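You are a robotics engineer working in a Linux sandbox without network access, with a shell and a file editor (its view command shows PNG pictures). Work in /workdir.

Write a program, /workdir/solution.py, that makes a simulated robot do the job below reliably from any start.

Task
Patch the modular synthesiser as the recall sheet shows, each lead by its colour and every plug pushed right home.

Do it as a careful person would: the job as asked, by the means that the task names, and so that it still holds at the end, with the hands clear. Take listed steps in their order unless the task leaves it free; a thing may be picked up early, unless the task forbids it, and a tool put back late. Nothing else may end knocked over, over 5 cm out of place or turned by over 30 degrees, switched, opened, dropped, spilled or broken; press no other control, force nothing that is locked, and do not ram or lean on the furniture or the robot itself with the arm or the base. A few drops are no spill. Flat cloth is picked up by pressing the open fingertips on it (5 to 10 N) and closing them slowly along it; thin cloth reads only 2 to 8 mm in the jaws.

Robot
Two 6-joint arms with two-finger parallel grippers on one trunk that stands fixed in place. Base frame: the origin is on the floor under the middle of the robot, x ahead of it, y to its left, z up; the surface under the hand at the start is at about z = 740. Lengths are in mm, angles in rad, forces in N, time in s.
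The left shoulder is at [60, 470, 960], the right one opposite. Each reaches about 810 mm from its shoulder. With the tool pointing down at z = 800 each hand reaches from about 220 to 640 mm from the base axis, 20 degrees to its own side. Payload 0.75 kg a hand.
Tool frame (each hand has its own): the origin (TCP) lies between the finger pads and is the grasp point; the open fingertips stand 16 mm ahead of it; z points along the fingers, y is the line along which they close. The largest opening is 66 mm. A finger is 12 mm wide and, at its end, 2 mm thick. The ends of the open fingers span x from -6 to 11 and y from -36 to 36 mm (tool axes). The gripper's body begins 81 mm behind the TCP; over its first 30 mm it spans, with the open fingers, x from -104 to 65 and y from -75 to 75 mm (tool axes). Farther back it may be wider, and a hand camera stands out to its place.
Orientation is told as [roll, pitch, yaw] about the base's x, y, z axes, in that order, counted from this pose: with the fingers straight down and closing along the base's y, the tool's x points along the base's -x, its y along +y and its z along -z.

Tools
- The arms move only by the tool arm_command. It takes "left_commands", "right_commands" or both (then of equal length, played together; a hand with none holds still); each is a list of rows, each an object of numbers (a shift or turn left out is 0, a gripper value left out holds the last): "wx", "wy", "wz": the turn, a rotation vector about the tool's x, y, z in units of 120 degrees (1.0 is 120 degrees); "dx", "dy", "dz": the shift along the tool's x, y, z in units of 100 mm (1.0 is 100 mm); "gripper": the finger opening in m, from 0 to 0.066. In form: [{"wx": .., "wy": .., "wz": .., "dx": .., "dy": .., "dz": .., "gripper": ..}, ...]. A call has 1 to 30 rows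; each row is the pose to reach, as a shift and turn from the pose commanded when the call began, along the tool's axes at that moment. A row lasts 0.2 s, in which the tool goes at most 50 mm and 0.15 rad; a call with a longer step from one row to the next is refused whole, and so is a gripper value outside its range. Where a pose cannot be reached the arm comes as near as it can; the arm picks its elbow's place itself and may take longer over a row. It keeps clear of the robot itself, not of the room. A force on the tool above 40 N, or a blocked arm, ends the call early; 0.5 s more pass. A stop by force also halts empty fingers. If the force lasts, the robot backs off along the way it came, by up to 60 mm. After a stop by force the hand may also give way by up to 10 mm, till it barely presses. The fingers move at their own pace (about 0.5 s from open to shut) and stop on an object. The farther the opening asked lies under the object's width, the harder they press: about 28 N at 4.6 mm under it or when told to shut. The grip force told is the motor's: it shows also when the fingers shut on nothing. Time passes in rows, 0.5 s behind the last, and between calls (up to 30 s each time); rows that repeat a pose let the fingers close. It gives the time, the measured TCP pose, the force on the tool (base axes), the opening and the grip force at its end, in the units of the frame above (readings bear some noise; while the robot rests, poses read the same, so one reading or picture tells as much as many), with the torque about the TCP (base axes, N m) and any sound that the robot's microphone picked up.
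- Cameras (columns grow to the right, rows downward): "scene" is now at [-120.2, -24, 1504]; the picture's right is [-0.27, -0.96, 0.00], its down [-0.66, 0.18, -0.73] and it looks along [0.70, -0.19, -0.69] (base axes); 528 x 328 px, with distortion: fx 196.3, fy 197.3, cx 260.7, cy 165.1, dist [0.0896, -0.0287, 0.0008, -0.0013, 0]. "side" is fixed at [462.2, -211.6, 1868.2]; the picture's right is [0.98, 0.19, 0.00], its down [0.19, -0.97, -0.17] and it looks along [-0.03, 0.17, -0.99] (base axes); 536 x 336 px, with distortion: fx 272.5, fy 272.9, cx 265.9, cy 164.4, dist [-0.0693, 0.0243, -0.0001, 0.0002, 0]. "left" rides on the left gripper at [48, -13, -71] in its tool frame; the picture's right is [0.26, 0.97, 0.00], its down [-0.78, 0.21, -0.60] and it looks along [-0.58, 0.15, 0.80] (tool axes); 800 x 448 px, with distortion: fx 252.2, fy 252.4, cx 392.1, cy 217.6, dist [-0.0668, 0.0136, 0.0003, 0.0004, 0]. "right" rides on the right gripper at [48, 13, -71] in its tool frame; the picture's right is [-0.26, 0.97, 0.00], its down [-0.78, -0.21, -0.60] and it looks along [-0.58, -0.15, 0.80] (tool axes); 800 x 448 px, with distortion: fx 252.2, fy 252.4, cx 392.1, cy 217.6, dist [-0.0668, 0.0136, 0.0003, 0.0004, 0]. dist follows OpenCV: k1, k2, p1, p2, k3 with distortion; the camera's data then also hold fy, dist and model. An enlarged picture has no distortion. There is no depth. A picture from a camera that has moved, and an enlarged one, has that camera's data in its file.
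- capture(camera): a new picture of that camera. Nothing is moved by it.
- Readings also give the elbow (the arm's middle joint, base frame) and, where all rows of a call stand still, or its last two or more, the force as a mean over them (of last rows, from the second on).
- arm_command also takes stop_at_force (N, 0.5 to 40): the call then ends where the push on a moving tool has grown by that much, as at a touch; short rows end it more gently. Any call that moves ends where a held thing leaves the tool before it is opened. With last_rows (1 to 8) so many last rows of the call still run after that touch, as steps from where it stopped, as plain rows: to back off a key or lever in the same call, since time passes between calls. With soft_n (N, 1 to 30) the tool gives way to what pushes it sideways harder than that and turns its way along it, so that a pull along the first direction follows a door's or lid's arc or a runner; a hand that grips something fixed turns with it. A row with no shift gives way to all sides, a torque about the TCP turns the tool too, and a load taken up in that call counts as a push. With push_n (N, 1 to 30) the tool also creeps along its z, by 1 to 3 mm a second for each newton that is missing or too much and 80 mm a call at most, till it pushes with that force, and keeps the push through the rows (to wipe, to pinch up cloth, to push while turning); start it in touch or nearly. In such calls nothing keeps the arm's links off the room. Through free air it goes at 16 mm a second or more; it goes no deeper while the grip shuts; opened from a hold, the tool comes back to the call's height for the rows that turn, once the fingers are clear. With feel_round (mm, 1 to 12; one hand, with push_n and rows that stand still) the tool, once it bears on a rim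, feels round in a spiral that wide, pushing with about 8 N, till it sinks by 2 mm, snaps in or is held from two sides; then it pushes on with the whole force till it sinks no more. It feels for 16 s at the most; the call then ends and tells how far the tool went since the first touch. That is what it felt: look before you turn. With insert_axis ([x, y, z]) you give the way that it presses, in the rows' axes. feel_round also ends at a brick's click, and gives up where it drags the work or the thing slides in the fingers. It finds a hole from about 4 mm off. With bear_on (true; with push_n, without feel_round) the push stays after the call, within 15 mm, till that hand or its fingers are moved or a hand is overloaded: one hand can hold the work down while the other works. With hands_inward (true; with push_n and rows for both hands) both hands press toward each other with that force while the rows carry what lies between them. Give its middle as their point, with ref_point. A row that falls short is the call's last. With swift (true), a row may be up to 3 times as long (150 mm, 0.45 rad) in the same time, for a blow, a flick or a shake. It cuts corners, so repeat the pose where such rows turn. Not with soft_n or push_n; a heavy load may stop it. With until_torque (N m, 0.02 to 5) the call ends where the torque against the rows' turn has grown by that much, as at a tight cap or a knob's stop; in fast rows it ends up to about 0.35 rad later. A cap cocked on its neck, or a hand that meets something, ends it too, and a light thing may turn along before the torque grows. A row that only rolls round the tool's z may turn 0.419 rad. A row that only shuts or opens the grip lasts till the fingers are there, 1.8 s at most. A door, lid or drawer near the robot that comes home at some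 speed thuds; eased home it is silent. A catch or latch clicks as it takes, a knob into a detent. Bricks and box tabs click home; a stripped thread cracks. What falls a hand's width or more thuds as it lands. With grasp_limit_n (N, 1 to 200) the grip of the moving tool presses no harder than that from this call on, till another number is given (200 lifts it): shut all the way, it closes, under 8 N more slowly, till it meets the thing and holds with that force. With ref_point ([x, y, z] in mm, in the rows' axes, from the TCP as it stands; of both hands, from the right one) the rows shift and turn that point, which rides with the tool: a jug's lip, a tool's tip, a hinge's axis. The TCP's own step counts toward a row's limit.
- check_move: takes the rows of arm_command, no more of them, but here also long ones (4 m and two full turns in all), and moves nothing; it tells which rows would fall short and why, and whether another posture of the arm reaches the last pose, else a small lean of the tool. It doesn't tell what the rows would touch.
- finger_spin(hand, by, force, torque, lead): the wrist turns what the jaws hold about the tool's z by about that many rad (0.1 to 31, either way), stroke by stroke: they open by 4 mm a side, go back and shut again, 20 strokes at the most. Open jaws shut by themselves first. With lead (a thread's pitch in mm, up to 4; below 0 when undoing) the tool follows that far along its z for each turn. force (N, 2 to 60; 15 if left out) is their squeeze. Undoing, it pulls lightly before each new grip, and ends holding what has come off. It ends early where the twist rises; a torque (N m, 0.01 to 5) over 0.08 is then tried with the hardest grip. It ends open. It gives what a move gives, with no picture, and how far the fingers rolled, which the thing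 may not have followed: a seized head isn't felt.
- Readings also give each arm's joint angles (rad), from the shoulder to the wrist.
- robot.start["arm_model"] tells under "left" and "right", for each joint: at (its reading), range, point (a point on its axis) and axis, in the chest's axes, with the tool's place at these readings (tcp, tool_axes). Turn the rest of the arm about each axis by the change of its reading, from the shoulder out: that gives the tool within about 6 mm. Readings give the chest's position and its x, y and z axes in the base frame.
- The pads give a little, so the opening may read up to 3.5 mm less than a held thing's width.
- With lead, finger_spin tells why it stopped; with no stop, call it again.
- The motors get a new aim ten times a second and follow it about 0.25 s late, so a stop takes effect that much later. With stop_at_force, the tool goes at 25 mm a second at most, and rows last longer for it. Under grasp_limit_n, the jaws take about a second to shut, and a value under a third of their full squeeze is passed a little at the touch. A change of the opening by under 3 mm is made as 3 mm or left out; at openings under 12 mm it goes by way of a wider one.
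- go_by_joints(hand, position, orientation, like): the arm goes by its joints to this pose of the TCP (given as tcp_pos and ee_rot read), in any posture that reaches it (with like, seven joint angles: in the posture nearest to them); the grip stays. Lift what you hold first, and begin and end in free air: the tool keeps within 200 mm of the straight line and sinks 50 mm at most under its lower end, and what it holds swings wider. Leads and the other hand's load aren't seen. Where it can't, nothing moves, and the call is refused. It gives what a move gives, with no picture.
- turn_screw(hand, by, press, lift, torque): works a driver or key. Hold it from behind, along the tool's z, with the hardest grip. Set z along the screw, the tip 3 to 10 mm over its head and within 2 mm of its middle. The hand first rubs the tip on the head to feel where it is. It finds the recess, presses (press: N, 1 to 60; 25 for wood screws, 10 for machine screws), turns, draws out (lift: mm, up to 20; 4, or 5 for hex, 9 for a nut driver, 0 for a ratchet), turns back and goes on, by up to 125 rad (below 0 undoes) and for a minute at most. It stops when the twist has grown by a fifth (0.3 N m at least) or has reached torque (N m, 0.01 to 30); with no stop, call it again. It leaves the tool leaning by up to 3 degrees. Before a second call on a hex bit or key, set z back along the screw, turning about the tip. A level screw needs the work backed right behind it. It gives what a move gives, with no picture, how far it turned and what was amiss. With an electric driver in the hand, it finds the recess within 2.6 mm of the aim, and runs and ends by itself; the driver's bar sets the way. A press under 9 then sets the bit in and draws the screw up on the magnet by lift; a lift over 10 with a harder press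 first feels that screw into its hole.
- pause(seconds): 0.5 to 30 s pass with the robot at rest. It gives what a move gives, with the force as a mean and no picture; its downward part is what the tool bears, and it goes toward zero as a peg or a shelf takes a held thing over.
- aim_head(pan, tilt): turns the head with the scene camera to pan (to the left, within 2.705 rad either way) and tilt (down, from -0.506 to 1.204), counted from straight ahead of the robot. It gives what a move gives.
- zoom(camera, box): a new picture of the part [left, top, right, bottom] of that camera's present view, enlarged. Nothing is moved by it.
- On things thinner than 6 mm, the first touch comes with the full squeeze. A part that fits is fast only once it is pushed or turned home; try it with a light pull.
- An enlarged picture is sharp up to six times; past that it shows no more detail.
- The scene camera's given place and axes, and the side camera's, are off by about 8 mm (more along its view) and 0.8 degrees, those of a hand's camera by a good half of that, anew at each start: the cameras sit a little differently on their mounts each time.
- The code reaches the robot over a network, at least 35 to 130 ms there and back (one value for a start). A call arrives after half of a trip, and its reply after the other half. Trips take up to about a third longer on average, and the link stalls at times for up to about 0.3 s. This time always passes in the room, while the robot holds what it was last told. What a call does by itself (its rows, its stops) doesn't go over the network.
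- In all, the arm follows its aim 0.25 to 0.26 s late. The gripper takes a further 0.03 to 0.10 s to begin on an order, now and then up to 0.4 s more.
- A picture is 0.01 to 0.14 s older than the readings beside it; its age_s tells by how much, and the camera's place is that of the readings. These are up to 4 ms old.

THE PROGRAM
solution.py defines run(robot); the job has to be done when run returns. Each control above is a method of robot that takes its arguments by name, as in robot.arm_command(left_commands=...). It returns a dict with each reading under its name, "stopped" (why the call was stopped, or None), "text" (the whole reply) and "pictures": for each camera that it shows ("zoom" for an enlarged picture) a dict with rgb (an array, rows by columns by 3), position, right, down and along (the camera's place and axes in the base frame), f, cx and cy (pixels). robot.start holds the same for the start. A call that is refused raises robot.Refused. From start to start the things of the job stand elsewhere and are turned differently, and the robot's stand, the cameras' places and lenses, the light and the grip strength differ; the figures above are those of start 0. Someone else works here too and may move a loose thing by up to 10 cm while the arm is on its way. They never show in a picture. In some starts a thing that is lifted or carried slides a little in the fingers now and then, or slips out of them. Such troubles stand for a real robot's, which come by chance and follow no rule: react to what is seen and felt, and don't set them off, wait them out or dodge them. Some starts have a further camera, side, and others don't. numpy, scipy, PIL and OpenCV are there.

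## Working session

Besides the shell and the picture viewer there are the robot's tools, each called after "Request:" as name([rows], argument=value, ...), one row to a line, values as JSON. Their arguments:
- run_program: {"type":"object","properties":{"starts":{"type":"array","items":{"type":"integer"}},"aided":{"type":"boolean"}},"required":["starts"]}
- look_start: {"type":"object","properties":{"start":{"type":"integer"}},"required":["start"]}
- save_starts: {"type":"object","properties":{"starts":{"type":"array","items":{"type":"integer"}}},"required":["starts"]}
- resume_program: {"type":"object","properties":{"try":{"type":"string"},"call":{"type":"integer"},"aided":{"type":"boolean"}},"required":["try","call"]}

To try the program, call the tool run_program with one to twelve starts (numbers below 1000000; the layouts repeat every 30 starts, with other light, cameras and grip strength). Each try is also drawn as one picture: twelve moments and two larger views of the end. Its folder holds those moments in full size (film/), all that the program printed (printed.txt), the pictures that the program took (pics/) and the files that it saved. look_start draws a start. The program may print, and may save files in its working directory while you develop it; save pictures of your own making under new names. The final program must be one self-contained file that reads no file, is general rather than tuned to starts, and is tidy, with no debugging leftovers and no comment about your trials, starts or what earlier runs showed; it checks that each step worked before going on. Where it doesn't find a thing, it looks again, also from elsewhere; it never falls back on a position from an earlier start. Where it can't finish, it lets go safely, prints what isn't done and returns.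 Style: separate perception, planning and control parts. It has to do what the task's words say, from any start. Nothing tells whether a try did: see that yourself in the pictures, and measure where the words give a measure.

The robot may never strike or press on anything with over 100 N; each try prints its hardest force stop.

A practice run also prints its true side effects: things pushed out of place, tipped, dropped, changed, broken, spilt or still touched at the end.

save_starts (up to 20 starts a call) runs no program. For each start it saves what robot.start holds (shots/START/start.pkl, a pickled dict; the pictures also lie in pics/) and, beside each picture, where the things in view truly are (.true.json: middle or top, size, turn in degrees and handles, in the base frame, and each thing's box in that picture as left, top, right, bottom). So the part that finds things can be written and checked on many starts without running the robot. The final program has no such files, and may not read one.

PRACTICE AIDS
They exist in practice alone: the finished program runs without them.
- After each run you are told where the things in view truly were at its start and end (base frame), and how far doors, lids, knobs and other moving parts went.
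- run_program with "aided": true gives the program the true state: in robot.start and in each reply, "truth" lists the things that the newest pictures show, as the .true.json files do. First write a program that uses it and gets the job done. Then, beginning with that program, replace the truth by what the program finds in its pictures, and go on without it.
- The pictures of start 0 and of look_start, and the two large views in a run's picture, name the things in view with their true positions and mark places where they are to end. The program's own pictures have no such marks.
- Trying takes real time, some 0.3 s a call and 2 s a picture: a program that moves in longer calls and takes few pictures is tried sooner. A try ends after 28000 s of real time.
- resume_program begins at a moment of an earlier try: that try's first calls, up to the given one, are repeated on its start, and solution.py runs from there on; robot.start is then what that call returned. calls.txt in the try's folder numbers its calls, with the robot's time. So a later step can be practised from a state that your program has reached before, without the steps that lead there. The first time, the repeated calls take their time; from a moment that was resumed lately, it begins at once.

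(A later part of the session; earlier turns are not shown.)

```bash
cd /workdir; cat src/p_job.py src/n_job.py
```

```text
# --------------------------------------------------------------------------------------------------
# The job: lead by lead
# --------------------------------------------------------------------------------------------------

PIN_GRIPS = [gripped(PIN_SPOT, slant, 7.0) for slant in (-70, -90, -110)]
MOST_STEPS = 30  # with one lead; it takes about five if all goes well
DOUBTFUL, PROUD = 4.5, 5.3  # heights above its jack at which a plug's barrel is looked at again, and pushed again
MOST_ROUNDS = 5  # of patching and inspecting


class Patcher(Handler):
    """The whole job: read the sheet, patch lead by lead, and inspect the result."""

    def __init__(self, robot):
        super().__init__(robot)
        self.patch, self.planner, self.picker = {}, None, None
        self.stock, self.steps, self.lifted, self.proud = {}, collections.Counter(), set(), set()

    def replan(self):
        self.planner = Planner([hand.model for hand in self.hands], self.room, self.patch, self.failed_entries)

    def prepare(self):
        self.calibrate_arms()
        self.patch = self.read_patch()
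        self.replan()

    def open_leads(self):
        return [colour for colour in self.patch if len(self.room.jacks_of(colour)) < 2 and self.steps[colour] < MOST_STEPS]

    def take_stock(self, side, thorough):
        self.rest(self.other(self.rig.hands[side]))
        self.stock[side] = self.survey(side, self.open_leads(), thorough)
        note("lying", side, {colour: [plug.at(45.0).round().astype(int).tolist() for plug in plugs] for colour, plugs in self.stock[side].plugs.items()},
             {colour: round(float(self.stock[side].hindrance(colour)), 1) for colour in self.stock[side].plugs})

    def pinched(self, stock, colour):
        return any(map(self.room.runs_under_case, stock.plugs[colour]))

    def choose_lead(self):
        """Settles which lead comes next, and which hand picks it up; tells whether there is one."""
        if begun := [colour for colour in self.open_leads() if self.room.jacks_of(colour)]:
            self.lead = begun[0]
            return True
        pickers = {}
        for thorough in (False, True):
            if len(pickers) < len(self.open_leads()):
                for side in SIDES:
                    if thorough or side not in self.stock:
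                        self.take_stock(side, thorough)
                pickers = {colour: SIDES[number] for number in self.rng.permutation(2)
                           for colour in self.stock[SIDES[number]].plugs if colour in self.open_leads()}
        if pickers:
            delays = {colour: 0.3 * self.steps[colour] - 4.0 * (colour in self.lifted) + self.stock[side].hindrance(colour)
                      - 0.7 * self.pinched(self.stock[side], colour) for colour, side in pickers.items()}
            self.lead = self.planner.next_lead(self.room.seated, pickers, delays)
            self.picker = self.rig.hands[pickers[self.lead]]
        return bool(pickers)

    def plan(self, settled):
        """The cost and the steps (hand, jack) that finish the lead, with these hands among its pushers."""
        cost, steps = self.planner.lead_plan(self.lead, set(self.room.seated), self.picker.side, [hand.side for hand in settled])
        return cost, [(self.rig.hands[side], jack) for side, jack in steps]

    def hand_for(self, jack):
        """The hand that gets best at the plug in a jack."""
        return min(self.hands, key=lambda hand: self.planner.entry_cost(hand.side, jack, set(self.room.seated) - {jack}))

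    def pick_lead(self):
        """Picks the lead up by a pin if the other hand is to push that plug, else by a barrel."""
        stock = self.stock.pop(self.picker.side)
        plugs = stock.plugs[self.lead]
        costs = {PIN_SPOT: self.plan([self.other(self.picker)])[0], BARREL_SPOT: self.plan([self.picker])[0] + 0.3}
        spots = [(cost - min(costs.values()), plug, spot) for plug in plugs for spot, cost in costs.items()]
        if pinched := self.pinched(stock, self.lead):
            spots = [(abs(apply(inverse(self.room.panel), plug.at(PLUG_LENGTH))[1]) / 10, plug, BARREL_SPOT) for plug in plugs]
        self.rest(self.other(self.picker))
        variety = min(self.steps[self.lead] - 1.0, 6.0)
        self.pick(self.picker, [(cost + 3.0 * stock.clutter(self.lead, plug, spot) + variety * self.rng.random(), plug, spot)
                                for cost, plug, spot in spots], 20.0 if pinched else 110.0)
        self.lifted.add(self.lead)
        if not pinched:
            try:
                return self.lift(self.picker)
            except Stopped:
                self.check_grip(self.picker)
        self.drag_free(self.picker)
        return self.lift(self.picker)

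    def advance(self):
        """The next step with the lead, from how it is held and seated now."""
        holders, seated = self.holders(), self.room.jacks_of(self.lead)
        steps = self.plan([self.other(hand) if by_pin(hand.held) else hand for hand in holders])[1]
        pushers = {hand for hand, _ in steps}
        ready = [(hand, jack) for hand, jack in steps if hand in holders and fit_to_push(hand.held)]
        note("plan", self.lead, [(hand.side, jack) for hand, jack in steps])
        if not holders and not seated:
            self.pick_lead()
        elif not holders:
            self.unplug(self.hand_for(seated[0]), seated[0])
        elif ready and (seated or len(holders) == 2):
            self.insert(*ready[0])
        elif len(holders) == 2:
            self.let_go(min(holders, key=lambda hand: by_pin(hand.held)))
        else:
            holder, taker = holders[0], self.other(holders[0])
            if not seated and taker in pushers and (fit_to_push if holder in pushers else by_pin)(holder.held):
                self.rest(taker)
                self.hang(holder)
                self.check_grip(holder)
                self.take(taker, next(jack for hand, jack in steps if hand is taker))
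            else:
                self.hand_over(holder, [PUSH_GRIP] if by_pin(holder.held) else PIN_GRIPS)

    def release(self, hand):
        """Frees a hand; a lead that nothing else holds is laid down first."""
        if hand.gap > 2.0 and self.holders() == [hand] and not self.seated_end():
            with attempt():
                self.rest(self.other(hand))
                self.lay_down(hand)
        with attempt():
            self.let_go(hand)

    def clear_away(self, hand):
        """Takes an empty hand back to its rest, by way of a straight move back or up if need be."""
        for move in (lambda: None, lambda: self.let_go(hand, max(hand.gap, 24.0)),
                     lambda: self.glide(hand, shifted(hand.pose, 60.0 * UP))):
            with attempt():
                move()
                self.rest(hand)
                return

    def recover(self):
        """After a setback: sees what the hands still hold, and takes the empty ones out of the way."""
        for hand in self.holders():
            try:
                self.check_grip(hand)
            except Setback as setback:
                print("setback:", setback)
                self.release(hand)
        for hand in self.hands:
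            if hand.held is None and distance(hand.joints, self.rest_posture(hand)) > 0.1:
                with attempt():
                    self.let_go(hand, max(hand.gap, 24.0))
                self.clear_away(hand)
        self.replan()

    def free_hands(self):
        for hand in self.holders():
            self.release(hand)
        with attempt():
            self.rest(*self.hands)
        for hand in self.hands:
            self.clear_away(hand)

    def patch_lead(self):
        """Works on the chosen lead till it is patched, or back on the desk."""
        setbacks = 0
        while self.lead in self.open_leads():
            self.steps[self.lead] += 1
            try:
                self.advance()
            except Setback as setback:
                print("setback:", setback)
                snapshot(self, "setback")
                setbacks += 1
                self.recover()
                if not self.seated_end() and (setbacks > 5 or not self.holders()):
                    self.stock.clear()
                    break
        self.free_hands()
        snapshot(self, self.lead)

    def inspect(self):
        """Looks at the plugs from several sides; notes which stand proud, and which jacks are empty after all."""
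        heights, empty = {jack: [] for jack in self.room.seated}, collections.Counter()
        for azimuth, hand in itertools.product((20.0, 60.0, -10.0), self.hands):
            doubtful = [jack for jack in heights if np.median(heights[jack] or np.inf) > DOUBTFUL]
            if not doubtful:
                break
            with attempt():
                self.rest(self.other(hand))
                self.go_look(hand, np.array([self.room.jack(jack) + 20.0 * UP for jack in doubtful]),
                             hand.model.sign * (azimuth + np.array([-8, 0, 8])), (25, 35, 45), range(-45, 46, 15), (230, 280, 330))
                self.check_panel(hand, 4.0)
                for jack in doubtful:
                    mouth = self.room.jack(jack)
                    if in_sight(hand.model, hand.pose, mouth + 20.0 * UP):
                        if plug := self.see_standing(hand, self.room.seated[jack], mouth):
                            heights[jack].append(plug.at(PIN_LENGTH)[2] - mouth[2])
                        else:
                            empty[jack] += self.looks_empty(hand, jack)
        note("inspected", {jack: np.round(found, 1).tolist() for jack, found in heights.items()}, dict(empty))
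        self.proud = {jack for jack in heights if np.median(heights[jack] or 0.0) > PROUD}
        for jack in heights:
            if empty[jack] and not heights[jack]:
                self.room.set_seated(jack, None)

    def undone(self):
        """What is still to do, in words."""
        if not self.patch:
            return ["the patch is not known, so no lead is plugged in"]
        return [f"the {colour} plug is not home in {JACK_NAMES[jack]}" for colour, jacks in self.patch.items()
                for jack in jacks if jack not in self.room.seated or jack in self.proud]

    def work(self):
        for _ in range(MOST_ROUNDS):
            with attempt():
                if not self.patch:
                    self.prepare()
                while self.choose_lead():
                    self.patch_lead()
                for jack in self.proud:
                    self.lead = self.room.seated[jack]
                    self.reseat(self.hand_for(jack), jack)
                self.inspect()
                if not self.proud and not self.open_leads():
                    return
            self.stock.clear()
            self.free_hands()


def run(robot):
    patcher = Patcher(robot)
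    try:
        patcher.work()
    finally:
        patcher.free_hands()
        print("\n".join(f"not done: {item}" for item in patcher.undone()) or "The synthesiser is patched.")
# --------------------------------------------------------------------------------------------------
# The job: moving about and taking stock
# --------------------------------------------------------------------------------------------------

@dataclass
class Stock:
    """The leads on one side of the desk: their plugs, their outlines in each picture, and how they cover each other."""
    plugs: dict = field(default_factory=dict)
    marks: list = field(default_factory=list)
    covers: collections.Counter = field(default_factory=collections.Counter)

    def add(self, colour, plug):
        if all(distance(plug.at(45.0), other.at(45.0)) > 12.0 for other in self.plugs.get(colour, ())):
            self.plugs.setdefault(colour, []).append(plug)

    def clutter(self, colour, plug, spot):
        return max(clutter(marks, colour, plug, spot) for marks in self.marks)

    def hindrance(self, colour):
        """The cost of taking a lead now: for others that lie across it, or where it would be gripped."""
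        return (sum(3.0 * ramp(self.covers[colour, other] - self.covers[other, colour], 3.0, 10.0) for other in self.plugs)
                + 1.5 * min(self.clutter(colour, plug, PIN_SPOT) for plug in self.plugs[colour]))


class Workplace:
    """The rig in its room: free moves that keep clear of everything, and the first look round."""

    def __init__(self, robot):
        self.rig, self.room, self.rng = Rig(robot), Room(), np.random.default_rng(1)
        self.hands = list(self.rig.hands.values())
        self.face = None
        self.lead = None  # the colour of the lead that is being worked on

    def other(self, hand):
        return self.hands[1 - self.hands.index(hand)]

    def holders(self):
        return [hand for hand in self.hands if hand.held is not None]

    def seated_end(self):
        return next(map(self.room.plug_in, self.room.jacks_of(self.lead)), None)

    def cable_gap(self, postures):
        """How far the cable in hand stays from the arms, from looping and from being taut, with some hands in these postures."""
        ends = [hand.plug(postures.get(hand)) for hand in self.holders()] + [self.seated_end()]
        if not self.holders():
            return np.inf
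        cable = cable_balls(*ends[:2]) if ends[1] else dangling_balls(ends[0])
        gap = min(apart(cable, arm_balls(hand.model, postures.get(hand, hand.joints), hand.gap)[FINGERS * (hand.held is not None):])
                  for hand in self.hands)
        if len(self.holders()) == 2:
            gap = min([gap] + [20.0 - 0.4 * snare(hand.model.true_pose(postures.get(hand, hand.joints)), plug, other)
                               for hand, plug, other in zip(self.hands, ends, ends[1::-1]) if fit_to_push(hand.held)])
        return min(max(gap, -5.0) + CABLE_GIVE, slack(*ends[:2]) if ends[1] else np.inf)

    def clearance(self, postures):
        """The least gap with some hands in these postures, and the rest where they are."""
        bodies = {hand: hand.balls(postures.get(hand)) for hand in self.hands}
        return min(apart(*bodies.values()), *(self.room.clearance(bodies[hand]) for hand in postures))

    def travel(self, goals, speed=220.0, gap=None, easing=3):
        """Takes the hands through free air to these postures."""
        def split(joints):
            return dict(zip(goals, joints.reshape(-1, 6)))

        for _ in range(3):
            path = find_route(np.concatenate([hand.joints for hand in goals]), np.concatenate(list(goals.values())),
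                              lambda joints: min(self.clearance(split(joints)), self.cable_gap(split(joints))),
                              lambda joints: all(hand.model.margin(part) > 0.08 for hand, part in split(joints).items()),
                              self.rng)
            if path is not None:
                if self.rig.follow(dict(zip(goals, np.split(path, len(goals), axis=1))), speed, gap, easing):
                    return
                if self.rig.reply["stopped"]:
                    raise Stopped(f"a free move was cut short ({self.rig.reply['stopped']})")
        raise Setback("no clear way was found")

    def rest_posture(self, hand):
        place = np.array([330.0, -hand.model.sign * 430.0, 1060.0])
        return hand.model.posture(pose(tool_axes(bearing(hand.model, place), 0.2, 0.0), place))

    def rest(self, *hands):
        goals = {hand: self.rest_posture(hand) for hand in hands}
        if any(np.abs(joints - hand.joints).max() > 0.05 for hand, joints in goals.items()):
            self.travel(goals)

    def go_look(self, hand, points, azimuths=range(-90, 91, 30), tilts=(0, 15), rolls=range(-90, 91, 15),
                reaches=(330, 380)):
        """Goes where the hand's camera shows most of the points."""
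        def merit(joints):
            shown = in_sight(hand.model, hand.model.true_pose(joints), points).mean()
            return 10 * shown + min(self.clearance({hand: joints}), 50.0) / 10 - 0.3 * distance(joints, hand.joints)

        postures = [joints for joints in outlooks(hand.model, points.mean(axis=0), azimuths, tilts, rolls, reaches)
                    if self.clearance({hand: joints}) > 20.0]
        if not postures:
            raise Setback(f"the {hand.side} hand can't look at {points.mean(axis=0).round()}")
        self.travel({hand: max(postures, key=merit)})

    def find_panel(self):
        """The panel's rough frame, from the first picture that shows enough of its jacks."""
        for x, y in ((400, -20), (330, -120), (470, 80), (470, -120), (330, 80), (560, -20), (400, 220), (400, -260)):
            hand = self.rig.hands["left" if y > 0 else "right"]
            with attempt():
                self.rest(self.other(hand))
                self.go_look(hand, JACKS + [x, y, PANEL_Z])
                view = self.rig.look(hand)
                if (sighting := sight_panel(view)) and len(sighting.jacks) >= 11:
                    frame = view.camera @ inverse(sighting.camera_on_panel)
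                    return pose(turn_z(math.atan2(frame[1, 0], frame[0, 0])), [*frame[:2, 3], PANEL_Z])
        raise Setback("the synthesiser was not found")

    def calibrate_arms(self):
        """Looks at the panel from differing postures, to learn how both arms truly stand and where the panel is."""
        self.room.set_panel(self.find_panel())
        jacks, sightings = apply(self.room.panel, JACKS), {side: [] for side in SIDES}
        for hand in self.hands[::-1]:
            self.rest(self.other(hand))
            azimuths = hand.model.sign * np.arange(5, 96, 15)
            postures = [joints for joints in outlooks(hand.model, jacks.mean(axis=0), azimuths, (0, 15, 30, 45),
                                                      range(-135, 136, 15), (200, 250, 310))
                        if in_sight(hand.model, hand.model.true_pose(joints), jacks).sum() >= 14
                        and self.clearance({hand: joints}) > 50.0]
            for joints in diverse(postures, 6, hand.joints) + postures[::len(postures) // 6 + 1]:
                with attempt():
                    self.travel({hand: joints}, gap=66.0)
                    self.rig.pause(0.5)
                    sightings[hand.side] += filter(None, [sight_panel(self.rig.look(hand))])
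                if len(sightings[hand.side]) == 6:
                    break
        arms = {hand.side: hand.model for hand in self.hands}
        for _ in range(2):
            if min(map(len, sightings.values())) < 4:
                raise Setback("the panel was seen too seldom to calibrate the arms")
            for side, arm in arms.items():
                arm.told_mount = mean_pose([sighting.view.told_mount for sighting in sightings[side]])
            panel, misfits = calibrate(arms, sightings)
            fitting = iter(misfits < 3.0)
            sightings = {side: [sighting for sighting in sightings[side] if next(fitting)] for side in arms}
        note("panel", panel[:3, 3], np.degrees(np.arctan2(panel[1, 0], panel[0, 0])), misfits.max())
        self.room.set_panel(panel)
        self.face = PanelFace(sum(sightings.values(), []))
        for hand in self.hands:
            hand.tint = grey_tint(sightings[hand.side])

    def read_patch(self):
        """Each lead's two jacks, from the recall sheet."""
        corners = np.array([(x, y, 0.0) for x in (-70.0, 70.0) for y in (-230.0, 230.0)])
        for hand, across in itertools.product(self.hands, (0.0, 110.0, -110.0)):
            with attempt():
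                self.rest(self.other(hand))
                self.go_look(hand, apply(expected_sheet(self.room.panel), corners + [0.0, across, 0.0]),
                             hand.model.sign * np.array([0, 10, 20]), (45, 55, 65), range(-30, 31, 15), (380, 440))
                for points in (apply(expected_sheet(self.room.panel), corners * 1.25 + [0.0, across, 0.0]), None):
                    if reading := read_sheet(self.rig.look(hand, points), self.room.panel):
                        self.room.set_sheet(reading[0])
                        return reading[1]
        raise Setback("the recall sheet could not be read")

    def survey(self, side, colours, thorough):
        """What lies on one side of the desk, of the leads of these colours; if thorough, on and round the synthesiser too."""
        hand, stock = self.rig.hands[side], Stock()
        middle, half = np.array([480.0, -hand.model.sign * 300.0]), (290.0, 380.0)
        patches = [(x, middle[1] * 1.1, 250.0) for x in (400.0, 590.0)]
        if thorough:
            x, y = self.room.panel[:2, 3]
            patches += [(x + dx, y - hand.model.sign * dy, 130.0) for dx, dy in ((110, 100), (-90, 100), (-90, 260), (0, 0))]
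        for x, y, width in patches:
            points = np.array([(x + dx, y + dy, TABLE_Z) for dx in (-110, 0, 110) for dy in (-width, 0, width)])
            with attempt():
                self.go_look(hand, points, reaches=(380, 430))
                view = self.rig.look(hand, points)
                view.blank(self.room.sheet, *SHEET_HALF_SIZE)
                levels = [([*middle, TABLE_Z], half)] + thorough * [(self.room.panel[:3, 3], (130.0, 200.0))]
                for colour, level in itertools.product(colours, levels):
                    for plug in lying_plugs(view, colour, *level):
                        if -8.0 < self.room.clearance(plug_balls(plug), ("stand", "plugs")) < 4.0:
                            stock.add(colour, plug)
                view.blank(self.room.panel, 110.0, 180.0)
                marks, covers = lead_marks(view, stock.plugs, middle, half)
                stock.marks.append(marks)
                stock.covers |= covers
        return stock

    def check_panel(self, hand, within=9.0):
        """Looks whether the synthesiser has been shifted; if so, notes its new place and breaks off the step."""
        panel = self.face.find(self.rig.look(hand), self.room.panel)
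        if distance(apply(panel, JACKS), apply(self.room.panel, JACKS)).mean() > within:
            self.room.set_panel(panel)
            raise Setback("the synthesiser has been shifted")
```

```bash
cd /workdir; cat src/a_head.py src/b_arm.py src/c_view.py src/m_rig.py
```

```text
"""Patch the modular synthesiser as its recall sheet shows."""
import collections
import contextlib
import functools
import itertools
import math
import time
from dataclasses import dataclass, field

import cv2
import numpy as np
from scipy import ndimage
from scipy.optimize import least_squares
from scipy.spatial.distance import cdist
from scipy.spatial.transform import Rotation

# --------------------------------------------------------------------------------------------------
# Geometry (mm, rad; a pose is a 4 x 4 matrix)
# --------------------------------------------------------------------------------------------------

UP = np.array([0.0, 0.0, 1.0])
FINGERS_DOWN = np.diag([-1.0, 1.0, -1.0])
deg = np.radians


def unit(v):
    v = np.asarray(v, float)
    return v / np.linalg.norm(v, axis=-1, keepdims=True)


def distance(a, b):
    return np.linalg.norm(np.subtract(a, b), axis=-1)


def angle_between(a, b):
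    return np.arccos(np.clip(unit(a) @ unit(b), -1.0, 1.0))


def ramp(value, low, high):
    return np.clip((value - low) / (high - low), 0.0, 1.0)


def wrap(angle):
    return (angle + np.pi) % (2 * np.pi) - np.pi


def turn(vector):
    return cv2.Rodrigues(np.asarray(vector, float))[0]


def turn_vector(matrix):
    return Rotation.from_matrix(matrix).as_rotvec()


def turn_y(angle):
    c, s = math.cos(angle), math.sin(angle)
    return np.array([[c, 0.0, s], [0.0, 1.0, 0.0], [-s, 0.0, c]])


def turn_z(angle):
    c, s = math.cos(angle), math.sin(angle)
    return np.array([[c, -s, 0.0], [s, c, 0.0], [0.0, 0.0, 1.0]])


def turn_onto(a, b):
    """The smallest rotation that takes direction a to direction b."""
    axis = np.cross(unit(a), unit(b))
    return turn(axis / max(np.linalg.norm(axis), 1e-9) * angle_between(a, b))


def basis(axis):
    """Some right-handed axes whose third one is this."""
    x, y, z = axis
    side = np.array([-y, x, 0.0] if abs(z) < 0.9 else [0.0, -z, y])
    a, b, c = side = side / math.hypot(*side)
    return np.array([side, [y * c - z * b, z * a - x * c, x * b - y * a], axis]).T


def pose(axes=np.eye(3), place=(0.0, 0.0, 0.0)):
    matrix = np.eye(4)
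    matrix[:3, :3], matrix[:3, 3] = axes, place
    return matrix


def inverse(matrix):
    return pose(matrix[:3, :3].T, -matrix[:3, :3].T @ matrix[:3, 3])


def apply(matrix, points):
    return np.asarray(points, float) @ matrix[:3, :3].T + matrix[:3, 3]


def shifted(matrix, shift):
    return pose(matrix[:3, :3], matrix[:3, 3] + shift)


def nudge(six):
    return pose(turn(six[:3]), six[3:])


def blend(a, b, share):
    between = turn_vector(a[:3, :3].T @ b[:3, :3])
    return pose(a[:3, :3] @ turn(between * share), a[:3, 3] + (b[:3, 3] - a[:3, 3]) * share)


def mean_pose(matrices):
    matrices = np.array(matrices)
    return pose(Rotation.from_matrix(matrices[:, :3, :3]).mean().as_matrix(), matrices[:, :3, 3].mean(axis=0))


def gap_between(a, b):
    """Distance and angle between two poses."""
    cosine = (np.trace(a[:3, :3].T @ b[:3, :3]) - 1) / 2
    return distance(a[:3, 3], b[:3, 3]), np.arccos(np.clip(cosine, -1.0, 1.0))


def heading(azimuth):
    return np.array([np.cos(azimuth), np.sin(azimuth), 0.0])


def tool_axes(azimuth, tilt, roll):
    """Axes of a tool that leans from straight down toward an azimuth, and is rolled about its fingers."""
    return turn_z(azimuth) @ turn_y(-tilt) @ FINGERS_DOWN @ turn_z(roll)


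# --------------------------------------------------------------------------------------------------
# Arm model
# --------------------------------------------------------------------------------------------------

SIDES = ("left", "right")
UPPER_ARM, UPPER_ARM_BEND = np.hypot(300.0, 60.0), np.arctan2(60.0, 300.0)
FOREARM, WRIST_TO_TCP = 300.0, 199.7


def told_pose(reply, side):
    """A tool's pose as the readings tell it."""
    return pose(Rotation.from_euler("xyz", reply[f"{side}_ee_rot"]).as_matrix() @ FINGERS_DOWN, reply[f"{side}_tcp_pos"])


class ArmModel:
    """Kinematics of one arm: as its motors read it, and as it truly stands once calibrated."""

    # joint offsets, turn and shift of the shoulder, turn and shift of the camera on its mount
    ERROR_SPREAD = np.r_[deg([1.5, 1.0, 1.0, 4.0, 3.0, 2.0]), deg([0.7, 0.7, 0.1]), [2.0] * 3,
                         deg([0.6] * 3), [4.0, 3.0, 5.0]]

    def __init__(self, side, start):
        told = start["arm_model"][side]
        self.side = side
        self.sign = -1 if side == "left" else 1
        self.shoulder = np.add(start["chest position"], told["point"][1])
        self.low, self.high = np.delete(np.array(told["range"]), 2, axis=0).T
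        self.lens = View(start["pictures"][side])
        self.told_mount = inverse(told_pose(start, side)) @ self.lens.told
        self.set_errors(np.zeros(len(self.ERROR_SPREAD)))

    def set_errors(self, errors):
        self.errors = errors
        self.offsets = errors[:6]
        self.base = pose(place=self.shoulder) @ nudge(errors[6:12]) @ pose(place=-self.shoulder)
        self.mount = nudge(errors[12:18]) @ self.told_mount

    def chain(self, joints):
        """Elbow, wrist and tool pose of an ideal arm."""
        waist = turn_z(self.sign * joints[0])
        elbow = self.shoulder + (waist @ turn_y(joints[1] + UPPER_ARM_BEND))[:, 2] * UPPER_ARM
        forearm = waist @ turn_y(joints[1] + joints[2])
        wrist = elbow + forearm[:, 2] * FOREARM
        axes = forearm @ turn_z(self.sign * joints[3]) @ turn_y(joints[4]) @ turn_z(self.sign * joints[5])
        return elbow, wrist, pose(axes, wrist + axes[:, 2] * WRIST_TO_TCP)

    def read_pose(self, joints):
        return self.chain(joints)[2]

    def true_pose(self, joints):
        return self.base @ self.chain(joints + self.offsets)[2]

    def true_camera(self, told_camera, joints):
        told = self.read_pose(joints) @ self.told_mount
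        return told_camera @ inverse(told) @ self.true_pose(joints) @ self.mount

    def posture(self, tool, margin=0.08):
        """The joint readings that truly put the tool at this pose, or None if they lie too near a limit."""
        tool = inverse(self.base) @ tool
        x, y, z = tool[:3, 3] - tool[:3, 2] * WRIST_TO_TCP - self.shoulder
        span = math.hypot(x, y, z)
        if not 60.0 < span < UPPER_ARM + FOREARM - 1.0:
            return None
        waist, slope = math.atan2(y, x), math.atan2(math.hypot(x, y), z)
        lift = slope - math.acos((UPPER_ARM ** 2 + span ** 2 - FOREARM ** 2) / (2 * UPPER_ARM * span)) - UPPER_ARM_BEND
        fore = slope + math.acos((FOREARM ** 2 + span ** 2 - UPPER_ARM ** 2) / (2 * FOREARM * span))
        rest = (turn_z(waist) @ turn_y(fore)).T @ tool[:3, :3]
        joints = np.array([self.sign * waist, lift, fore - lift, self.sign * math.atan2(rest[1, 2], rest[0, 2]),
                           math.acos(min(max(rest[2, 2], -1.0), 1.0)),
                           self.sign * math.atan2(rest[2, 1], -rest[2, 0])]) - self.offsets
        return joints if self.margin(joints) > margin else None

    def margin(self, joints):
        """How far the posture is from the joints' stops, a stretched elbow, a straight wrist and an upturned hand."""
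        return min((joints - self.low).min(), (self.high - joints).min(), joints[2] - UPPER_ARM_BEND - 0.2,
                   joints[4] - 0.12, joints[4] + self.offsets[4] - 0.12, np.pi - abs(joints[3] + joints[5]))

    def line(self, joints, target, margin=0.02):
        """The postures along a straight line to a true pose, or None if the arm can't follow it."""
        here, path = self.true_pose(joints), [joints]
        shift, angle = gap_between(here, target)
        count = int(max(shift / 12.0, angle / 0.08)) + 1
        for step in range(count):
            path.append(self.posture(blend(here, target, (step + 1) / count), margin))
            if path[-1] is None or np.abs(path[-1] - path[-2]).max() > 0.5:
                return None
        return path[1:]


# --------------------------------------------------------------------------------------------------
# Perception: pictures
# --------------------------------------------------------------------------------------------------

class View:
    """A picture with its lens and the pose of its camera (x right, y down, z along the view)."""

    def __init__(self, picture):
        self.rgb = np.array(picture["rgb"], np.float32, order="C")
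        self.size = np.array(self.rgb.shape[1::-1])
        self.focal = np.array([picture["f"], picture.get("fy") or picture["f"]], float)
        self.centre = np.array([picture["cx"], picture["cy"]], float)
        self.bend = np.zeros(5) if picture.get("dist") is None else np.asarray(picture["dist"], float)
        u, _, v = np.linalg.svd(np.c_[picture["right"], picture["down"], picture["along"]])
        self.told = pose(u @ v, picture["position"])
        self.camera = self.told
        self.joints = self.told_mount = None

    @property
    def eye(self):
        return self.camera[:3, 3]

    def project(self, points, camera=None):
        """Pixels of points; those behind the camera land far outside the picture."""
        local = apply(inverse(self.camera if camera is None else camera), points)
        depth = np.maximum(local[..., 2], 1e-3)
        x, y = np.clip(local[..., 0] / depth, -4, 4), np.clip(local[..., 1] / depth, -4, 4)
        k1, k2, p1, p2, k3 = self.bend
        r = np.minimum(x * x + y * y, 5.0)
        gain = 1 + r * (k1 + r * (k2 + r * k3))
        bent = np.stack([x * gain + 2 * p1 * x * y + p2 * (r + 2 * x * x),
                         y * gain + p1 * (r + 2 * y * y) + 2 * p2 * x * y], axis=-1)
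        return np.where(local[..., 2:] > 1.0, bent * self.focal + self.centre, -1e4)

    def rays(self, pixels):
        pixels = np.asarray(pixels, float)
        lens = np.array([[self.focal[0], 0, self.centre[0]], [0, self.focal[1], self.centre[1]], [0, 0, 1]])
        flat = cv2.undistortPointsIter(pixels.reshape(-1, 1, 2), lens, self.bend, None, None,
                                       (cv2.TERM_CRITERIA_COUNT, 30, 0)).reshape(-1, 2)
        return unit(np.c_[flat, np.ones(len(flat))] @ self.camera[:3, :3].T).reshape(pixels.shape[:-1] + (3,))

    def on_level(self, pixels, height):
        rays = self.rays(pixels)
        return self.eye + rays * ((height - self.eye[2]) / np.minimum(rays[..., 2:], -1e-6))

    def shows(self, points, border=0.0):
        pixels = self.project(points)
        return np.all((pixels >= border) & (pixels <= self.size - 1 - border), axis=-1)

    def scale_at(self, point):
        """Pixels to the millimetre at this point."""
        return self.focal[0] / max((point - self.eye) @ self.camera[:3, 2], 1.0)

    def zoom_box(self, camera, points, margin):
        """The part of the picture that holds these points, with a margin in mm, from another place of the camera."""
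        pixels, size = self.project(points, camera), self.size
        spare = margin * self.focal[0] / distance(points, camera[:3, 3]).min()
        low, high = np.clip(pixels.min(axis=0) - spare, 0, size), np.clip(pixels.max(axis=0) + spare, 0, size)
        half = size * np.clip(((high - low) / size).max(), 1 / 6, 1.0) / 2
        middle = np.clip((low + high) / 2, half, size - half)
        return [int(edge) for edge in np.r_[middle - half, middle + half].round()]

    def blank(self, frame, half_x, half_y):
        """Blackens a rectangle on the x-y plane of a frame."""
        steps = np.linspace(-1.0, 1.0, 40)
        pixels = self.project(apply(frame, [(x * half_x, y * half_y, 0.0) for x in steps for y in steps]))
        if len(pixels := pixels[pixels[:, 0] > -1e4]):
            cv2.fillConvexPoly(self.rgb, cv2.convexHull(pixels.astype(np.int32)), (0, 0, 0))

    def flatten(self, image, frame, xs, ys):
        """The image as it lies on the x-y plane of a frame; rows follow xs, columns follow ys."""
        grid = np.stack(np.broadcast_arrays(xs[:, None], ys[None, :], 0.0), axis=-1)
        return sample(image, self.project(apply(frame, grid)))


def sample(image, pixels):
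    """Image values at pixels (an array of two or three dimensions); zero outside the image."""
    pixels = np.asarray(pixels, np.float32)
    if pixels.ndim == 2:
        return sample(image, pixels[None])[0]
    return cv2.remap(image, pixels[..., 0], pixels[..., 1], cv2.INTER_LINEAR)


def peak_offset(before, at, after):
    return (after - before) / np.maximum(2 * (2 * at - before - after), 1e-9)


# --------------------------------------------------------------------------------------------------
# Control: the hands
# --------------------------------------------------------------------------------------------------

ROW_TIME, ROW_SHIFT, ROW_TURN, ROW_JOINT, MOST_ROWS = 0.2, 44.0, 0.135, 0.2, 30
FRICTION_BAND = np.array([4.5, 12.5, 7.0, 4.0, 3.0, 4.0]) / 1000  # how far a joint trails its aim, either way


class Setback(Exception):
    """A step did not work; the job goes on from what is seen next."""


class Stopped(Setback):
    """Something held an arm back on its way through free air."""


@contextlib.contextmanager
def attempt():
    """Runs a step that may fail without ending the job."""
    try:
        yield
    except Setback as setback:
        print("setback:", setback)


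class Hand:
    """The latest readings of one arm, and the joint angles that its motors aim at."""

    def __init__(self, side, start):
        self.side = side
        self.model = ArmModel(side, start)
        self.take(start)
        self.aim = self.joints - self.sag(self.joints)
        self.trail = np.zeros(6)
        self.held = None
        self.tint = np.ones(3, np.float32)

    def take(self, reply):
        self.joints = np.delete(np.array(reply[f"{self.side}_joint angles"], float), 2)
        self.read = told_pose(reply, self.side)
        self.gap = reply[f"{self.side}_finger_gap"]
        self.force = np.array(reply.get(f"{self.side}_mean force") or reply[f"{self.side}_contact_force"], float)

    @property
    def pose(self):
        return self.read @ inverse(self.model.read_pose(self.joints)) @ self.model.true_pose(self.joints)

    def plug(self, joints=None):
        """Where the held plug is, now or in another posture."""
        return self.held.moved(self.pose if joints is None else self.model.true_pose(joints))

    def sag(self, joints):
        """How far the arm's weight takes its joints from their aim."""
        elbow, wrist, tool = self.model.chain(joints)
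        out = [(point - self.model.shoulder) @ heading(self.model.sign * joints[0]) for point in (elbow, wrist, tool[:3, 3])]
        return np.array([0.0, 2e-5 * (out[1] + out[2]), 1.3e-5 * (out[1] + out[2] - 2 * out[0]), 0.0, 0.003, 0.0])

    def offset(self):
        """How far the joints rest from their aim, friction aside."""
        return self.joints - self.aim - self.trail

    def aims_along(self, path, offset=None):
        """The aims that draw the joints along a path against their weight and friction."""
        aims, trail, last = [], self.trail, self.joints
        for joints in path:
            trail = np.clip(trail - 20.0 * np.sign(joints - last) * np.maximum(np.abs(joints - last) - 0.0006, 0.0),
                            -FRICTION_BAND, FRICTION_BAND)
            aims.append(joints - trail - (self.sag(joints) if offset is None else offset))
            last = joints
        return aims

    def aim_at(self, aim):
        self.trail = np.clip(self.trail - (aim - self.aim), -FRICTION_BAND, FRICTION_BAND)
        self.aim = aim

    def row(self, aim, gap=None):
        step = inverse(self.model.read_pose(self.aim)) @ self.model.read_pose(aim)
        values = np.r_[turn_vector(step[:3, :3]) / deg(120), step[:3, 3] / 100]
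        row = dict(zip(("wx", "wy", "wz", "dx", "dy", "dz"), map(float, values)))
        return row if gap is None else dict(row, gripper=gap / 1000)

    def line_to(self, target):
        """The postures along a straight line from here to a true pose."""
        path = self.model.line(self.joints, self.model.true_pose(self.joints) @ inverse(self.pose) @ target)
        if path is None:
            raise Setback(f"the {self.side} hand can't reach {target[:3, 3].round()}")
        return path

    def balls(self, joints=None, gap=None):
        return arm_balls(self.model, self.joints if joints is None else joints, self.gap if gap is None else gap,
                         NO_BALLS if self.held is None else plug_balls(self.held))


class Rig:
    """Motions of the two hands, and their cameras."""

    def __init__(self, robot):
        self.robot = robot
        self.hands = {side: Hand(side, robot.start) for side in SIDES}
        self.reply, self.sounds = robot.start, collections.Counter()

    def call(self, name, **arguments):
        try:
            reply = getattr(self.robot, name)(**arguments)
        except self.robot.Refused as refusal:
            raise Setback(f"{name} was refused: {refusal}") from refusal
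        self.sounds.update(sound for sound in ("snap", "pop") if sound in reply["text"].partition("heard:")[2])
        if "left_tcp_pos" in reply:
            self.reply = reply
            for hand in self.hands.values():
                hand.take(reply)
        return reply

    def pause(self, seconds):
        self.call("pause", seconds=seconds)

    def look(self, hand, points=None, margin=8.0):
        """A picture from the hand's camera, enlarged round some points if they are given."""
        if points is None:
            reply = self.call("capture", camera=hand.side)
        else:
            reply = self.call("zoom", camera=hand.side, box=hand.model.lens.zoom_box(hand.pose @ hand.model.mount, points, margin))
        view = View(next(iter(reply["pictures"].values())))
        view.rgb /= hand.tint
        view.joints, view.told_mount = hand.joints, inverse(hand.read) @ view.told
        view.camera = hand.model.true_camera(view.told, view.joints)
        hand.read = view.told @ inverse(hand.model.told_mount)
        return view

    def play(self, aims, gap=None, **options):
        """Runs each hand's list of aims as the rows of one call; tells whether they ran to their end."""
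        rows = {f"{hand.side}_commands": [hand.row(aim, gap) for aim in path] for hand, path in aims.items()}
        reply = self.call("arm_command", **rows, **options)
        cut_short = reply["stopped"] or "out of reach" in reply["text"]
        for hand, path in aims.items():
            for aim in path:
                hand.aim_at(aim)
            if cut_short or "push_n" in options:
                hand.aim, hand.trail = hand.joints - hand.sag(hand.joints), np.zeros(6)
        return not cut_short

    def grip(self, hand, gap, rows=2, **options):
        self.play({hand: [hand.aim] * rows}, gap, **options)

    def bear(self, hand, direction, force, rows=10):
        """Pushes along a direction with a force, and gives way to the sides."""
        axis = hand.pose[:3, :3].T @ direction
        went_on = self.play({hand: [hand.aim] * rows}, push_n=force, insert_axis=list(map(float, axis)), soft_n=2)
        hand.aim_at(hand.aims_along(hand.line_to(shifted(hand.pose, 2.0 * direction)))[-1])
        return went_on

    def follow(self, paths, speed=200.0, gap=None, easing=3):
        """Moves the hands together along lists of postures; tells whether they got to the end."""
        for hand in paths:
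            if np.any(np.abs(hand.joints - hand.sag(hand.joints) - hand.aim) > 3 * FRICTION_BAND):
                hand.aim = hand.joints - hand.sag(hand.joints) - hand.trail
        aims = {hand: np.array([hand.aim] + hand.aims_along(path)) for hand, path in paths.items()}
        return all(self.play(call, gap) for call in timetable(aims, speed, easing))

    def ease(self, hand, target, speed=60.0, offset=None):
        """A short straight move, reckoned from how far the joints rest from their aim in free air."""
        aims = np.array([hand.aim] + hand.aims_along(hand.line_to(target), hand.offset() if offset is None else offset))
        return all(self.play(call) for call in timetable({hand: aims}, speed, 2))


def timetable(aims, speed, easing):
    """Cuts equally long paths of aims into calls of rows; each call speeds up and slows down over so many rows."""
    def rows_needed(hand, path):
        poses = [hand.model.read_pose(joints) for joints in path]
        shifts, turns = np.array([gap_between(a, b) for a, b in zip(poses, poses[1:])]).T
        return np.max([shifts / min(speed * ROW_TIME, ROW_SHIFT), turns / ROW_TURN,
                       np.abs(np.diff(path, axis=0)).max(axis=1) / ROW_JOINT], axis=0)

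    marks = np.r_[0.0, np.cumsum(np.max([rows_needed(*item) for item in aims.items()], axis=0) + 1e-6)]
    calls = math.ceil(marks[-1] / (MOST_ROWS - easing))
    for first, last in itertools.pairwise(np.linspace(0.0, marks[-1], calls + 1)):
        places = np.linspace(first, last, math.ceil(last - first) + 1)[1:]
        places = np.r_[np.full(easing - 1, first), places, np.full(easing, last)]
        yield {hand: list(np.array([np.convolve(np.interp(places, marks, joint), np.ones(easing) / easing, "valid")
                                    for joint in path.T]).T) for hand, path in aims.items()}
```

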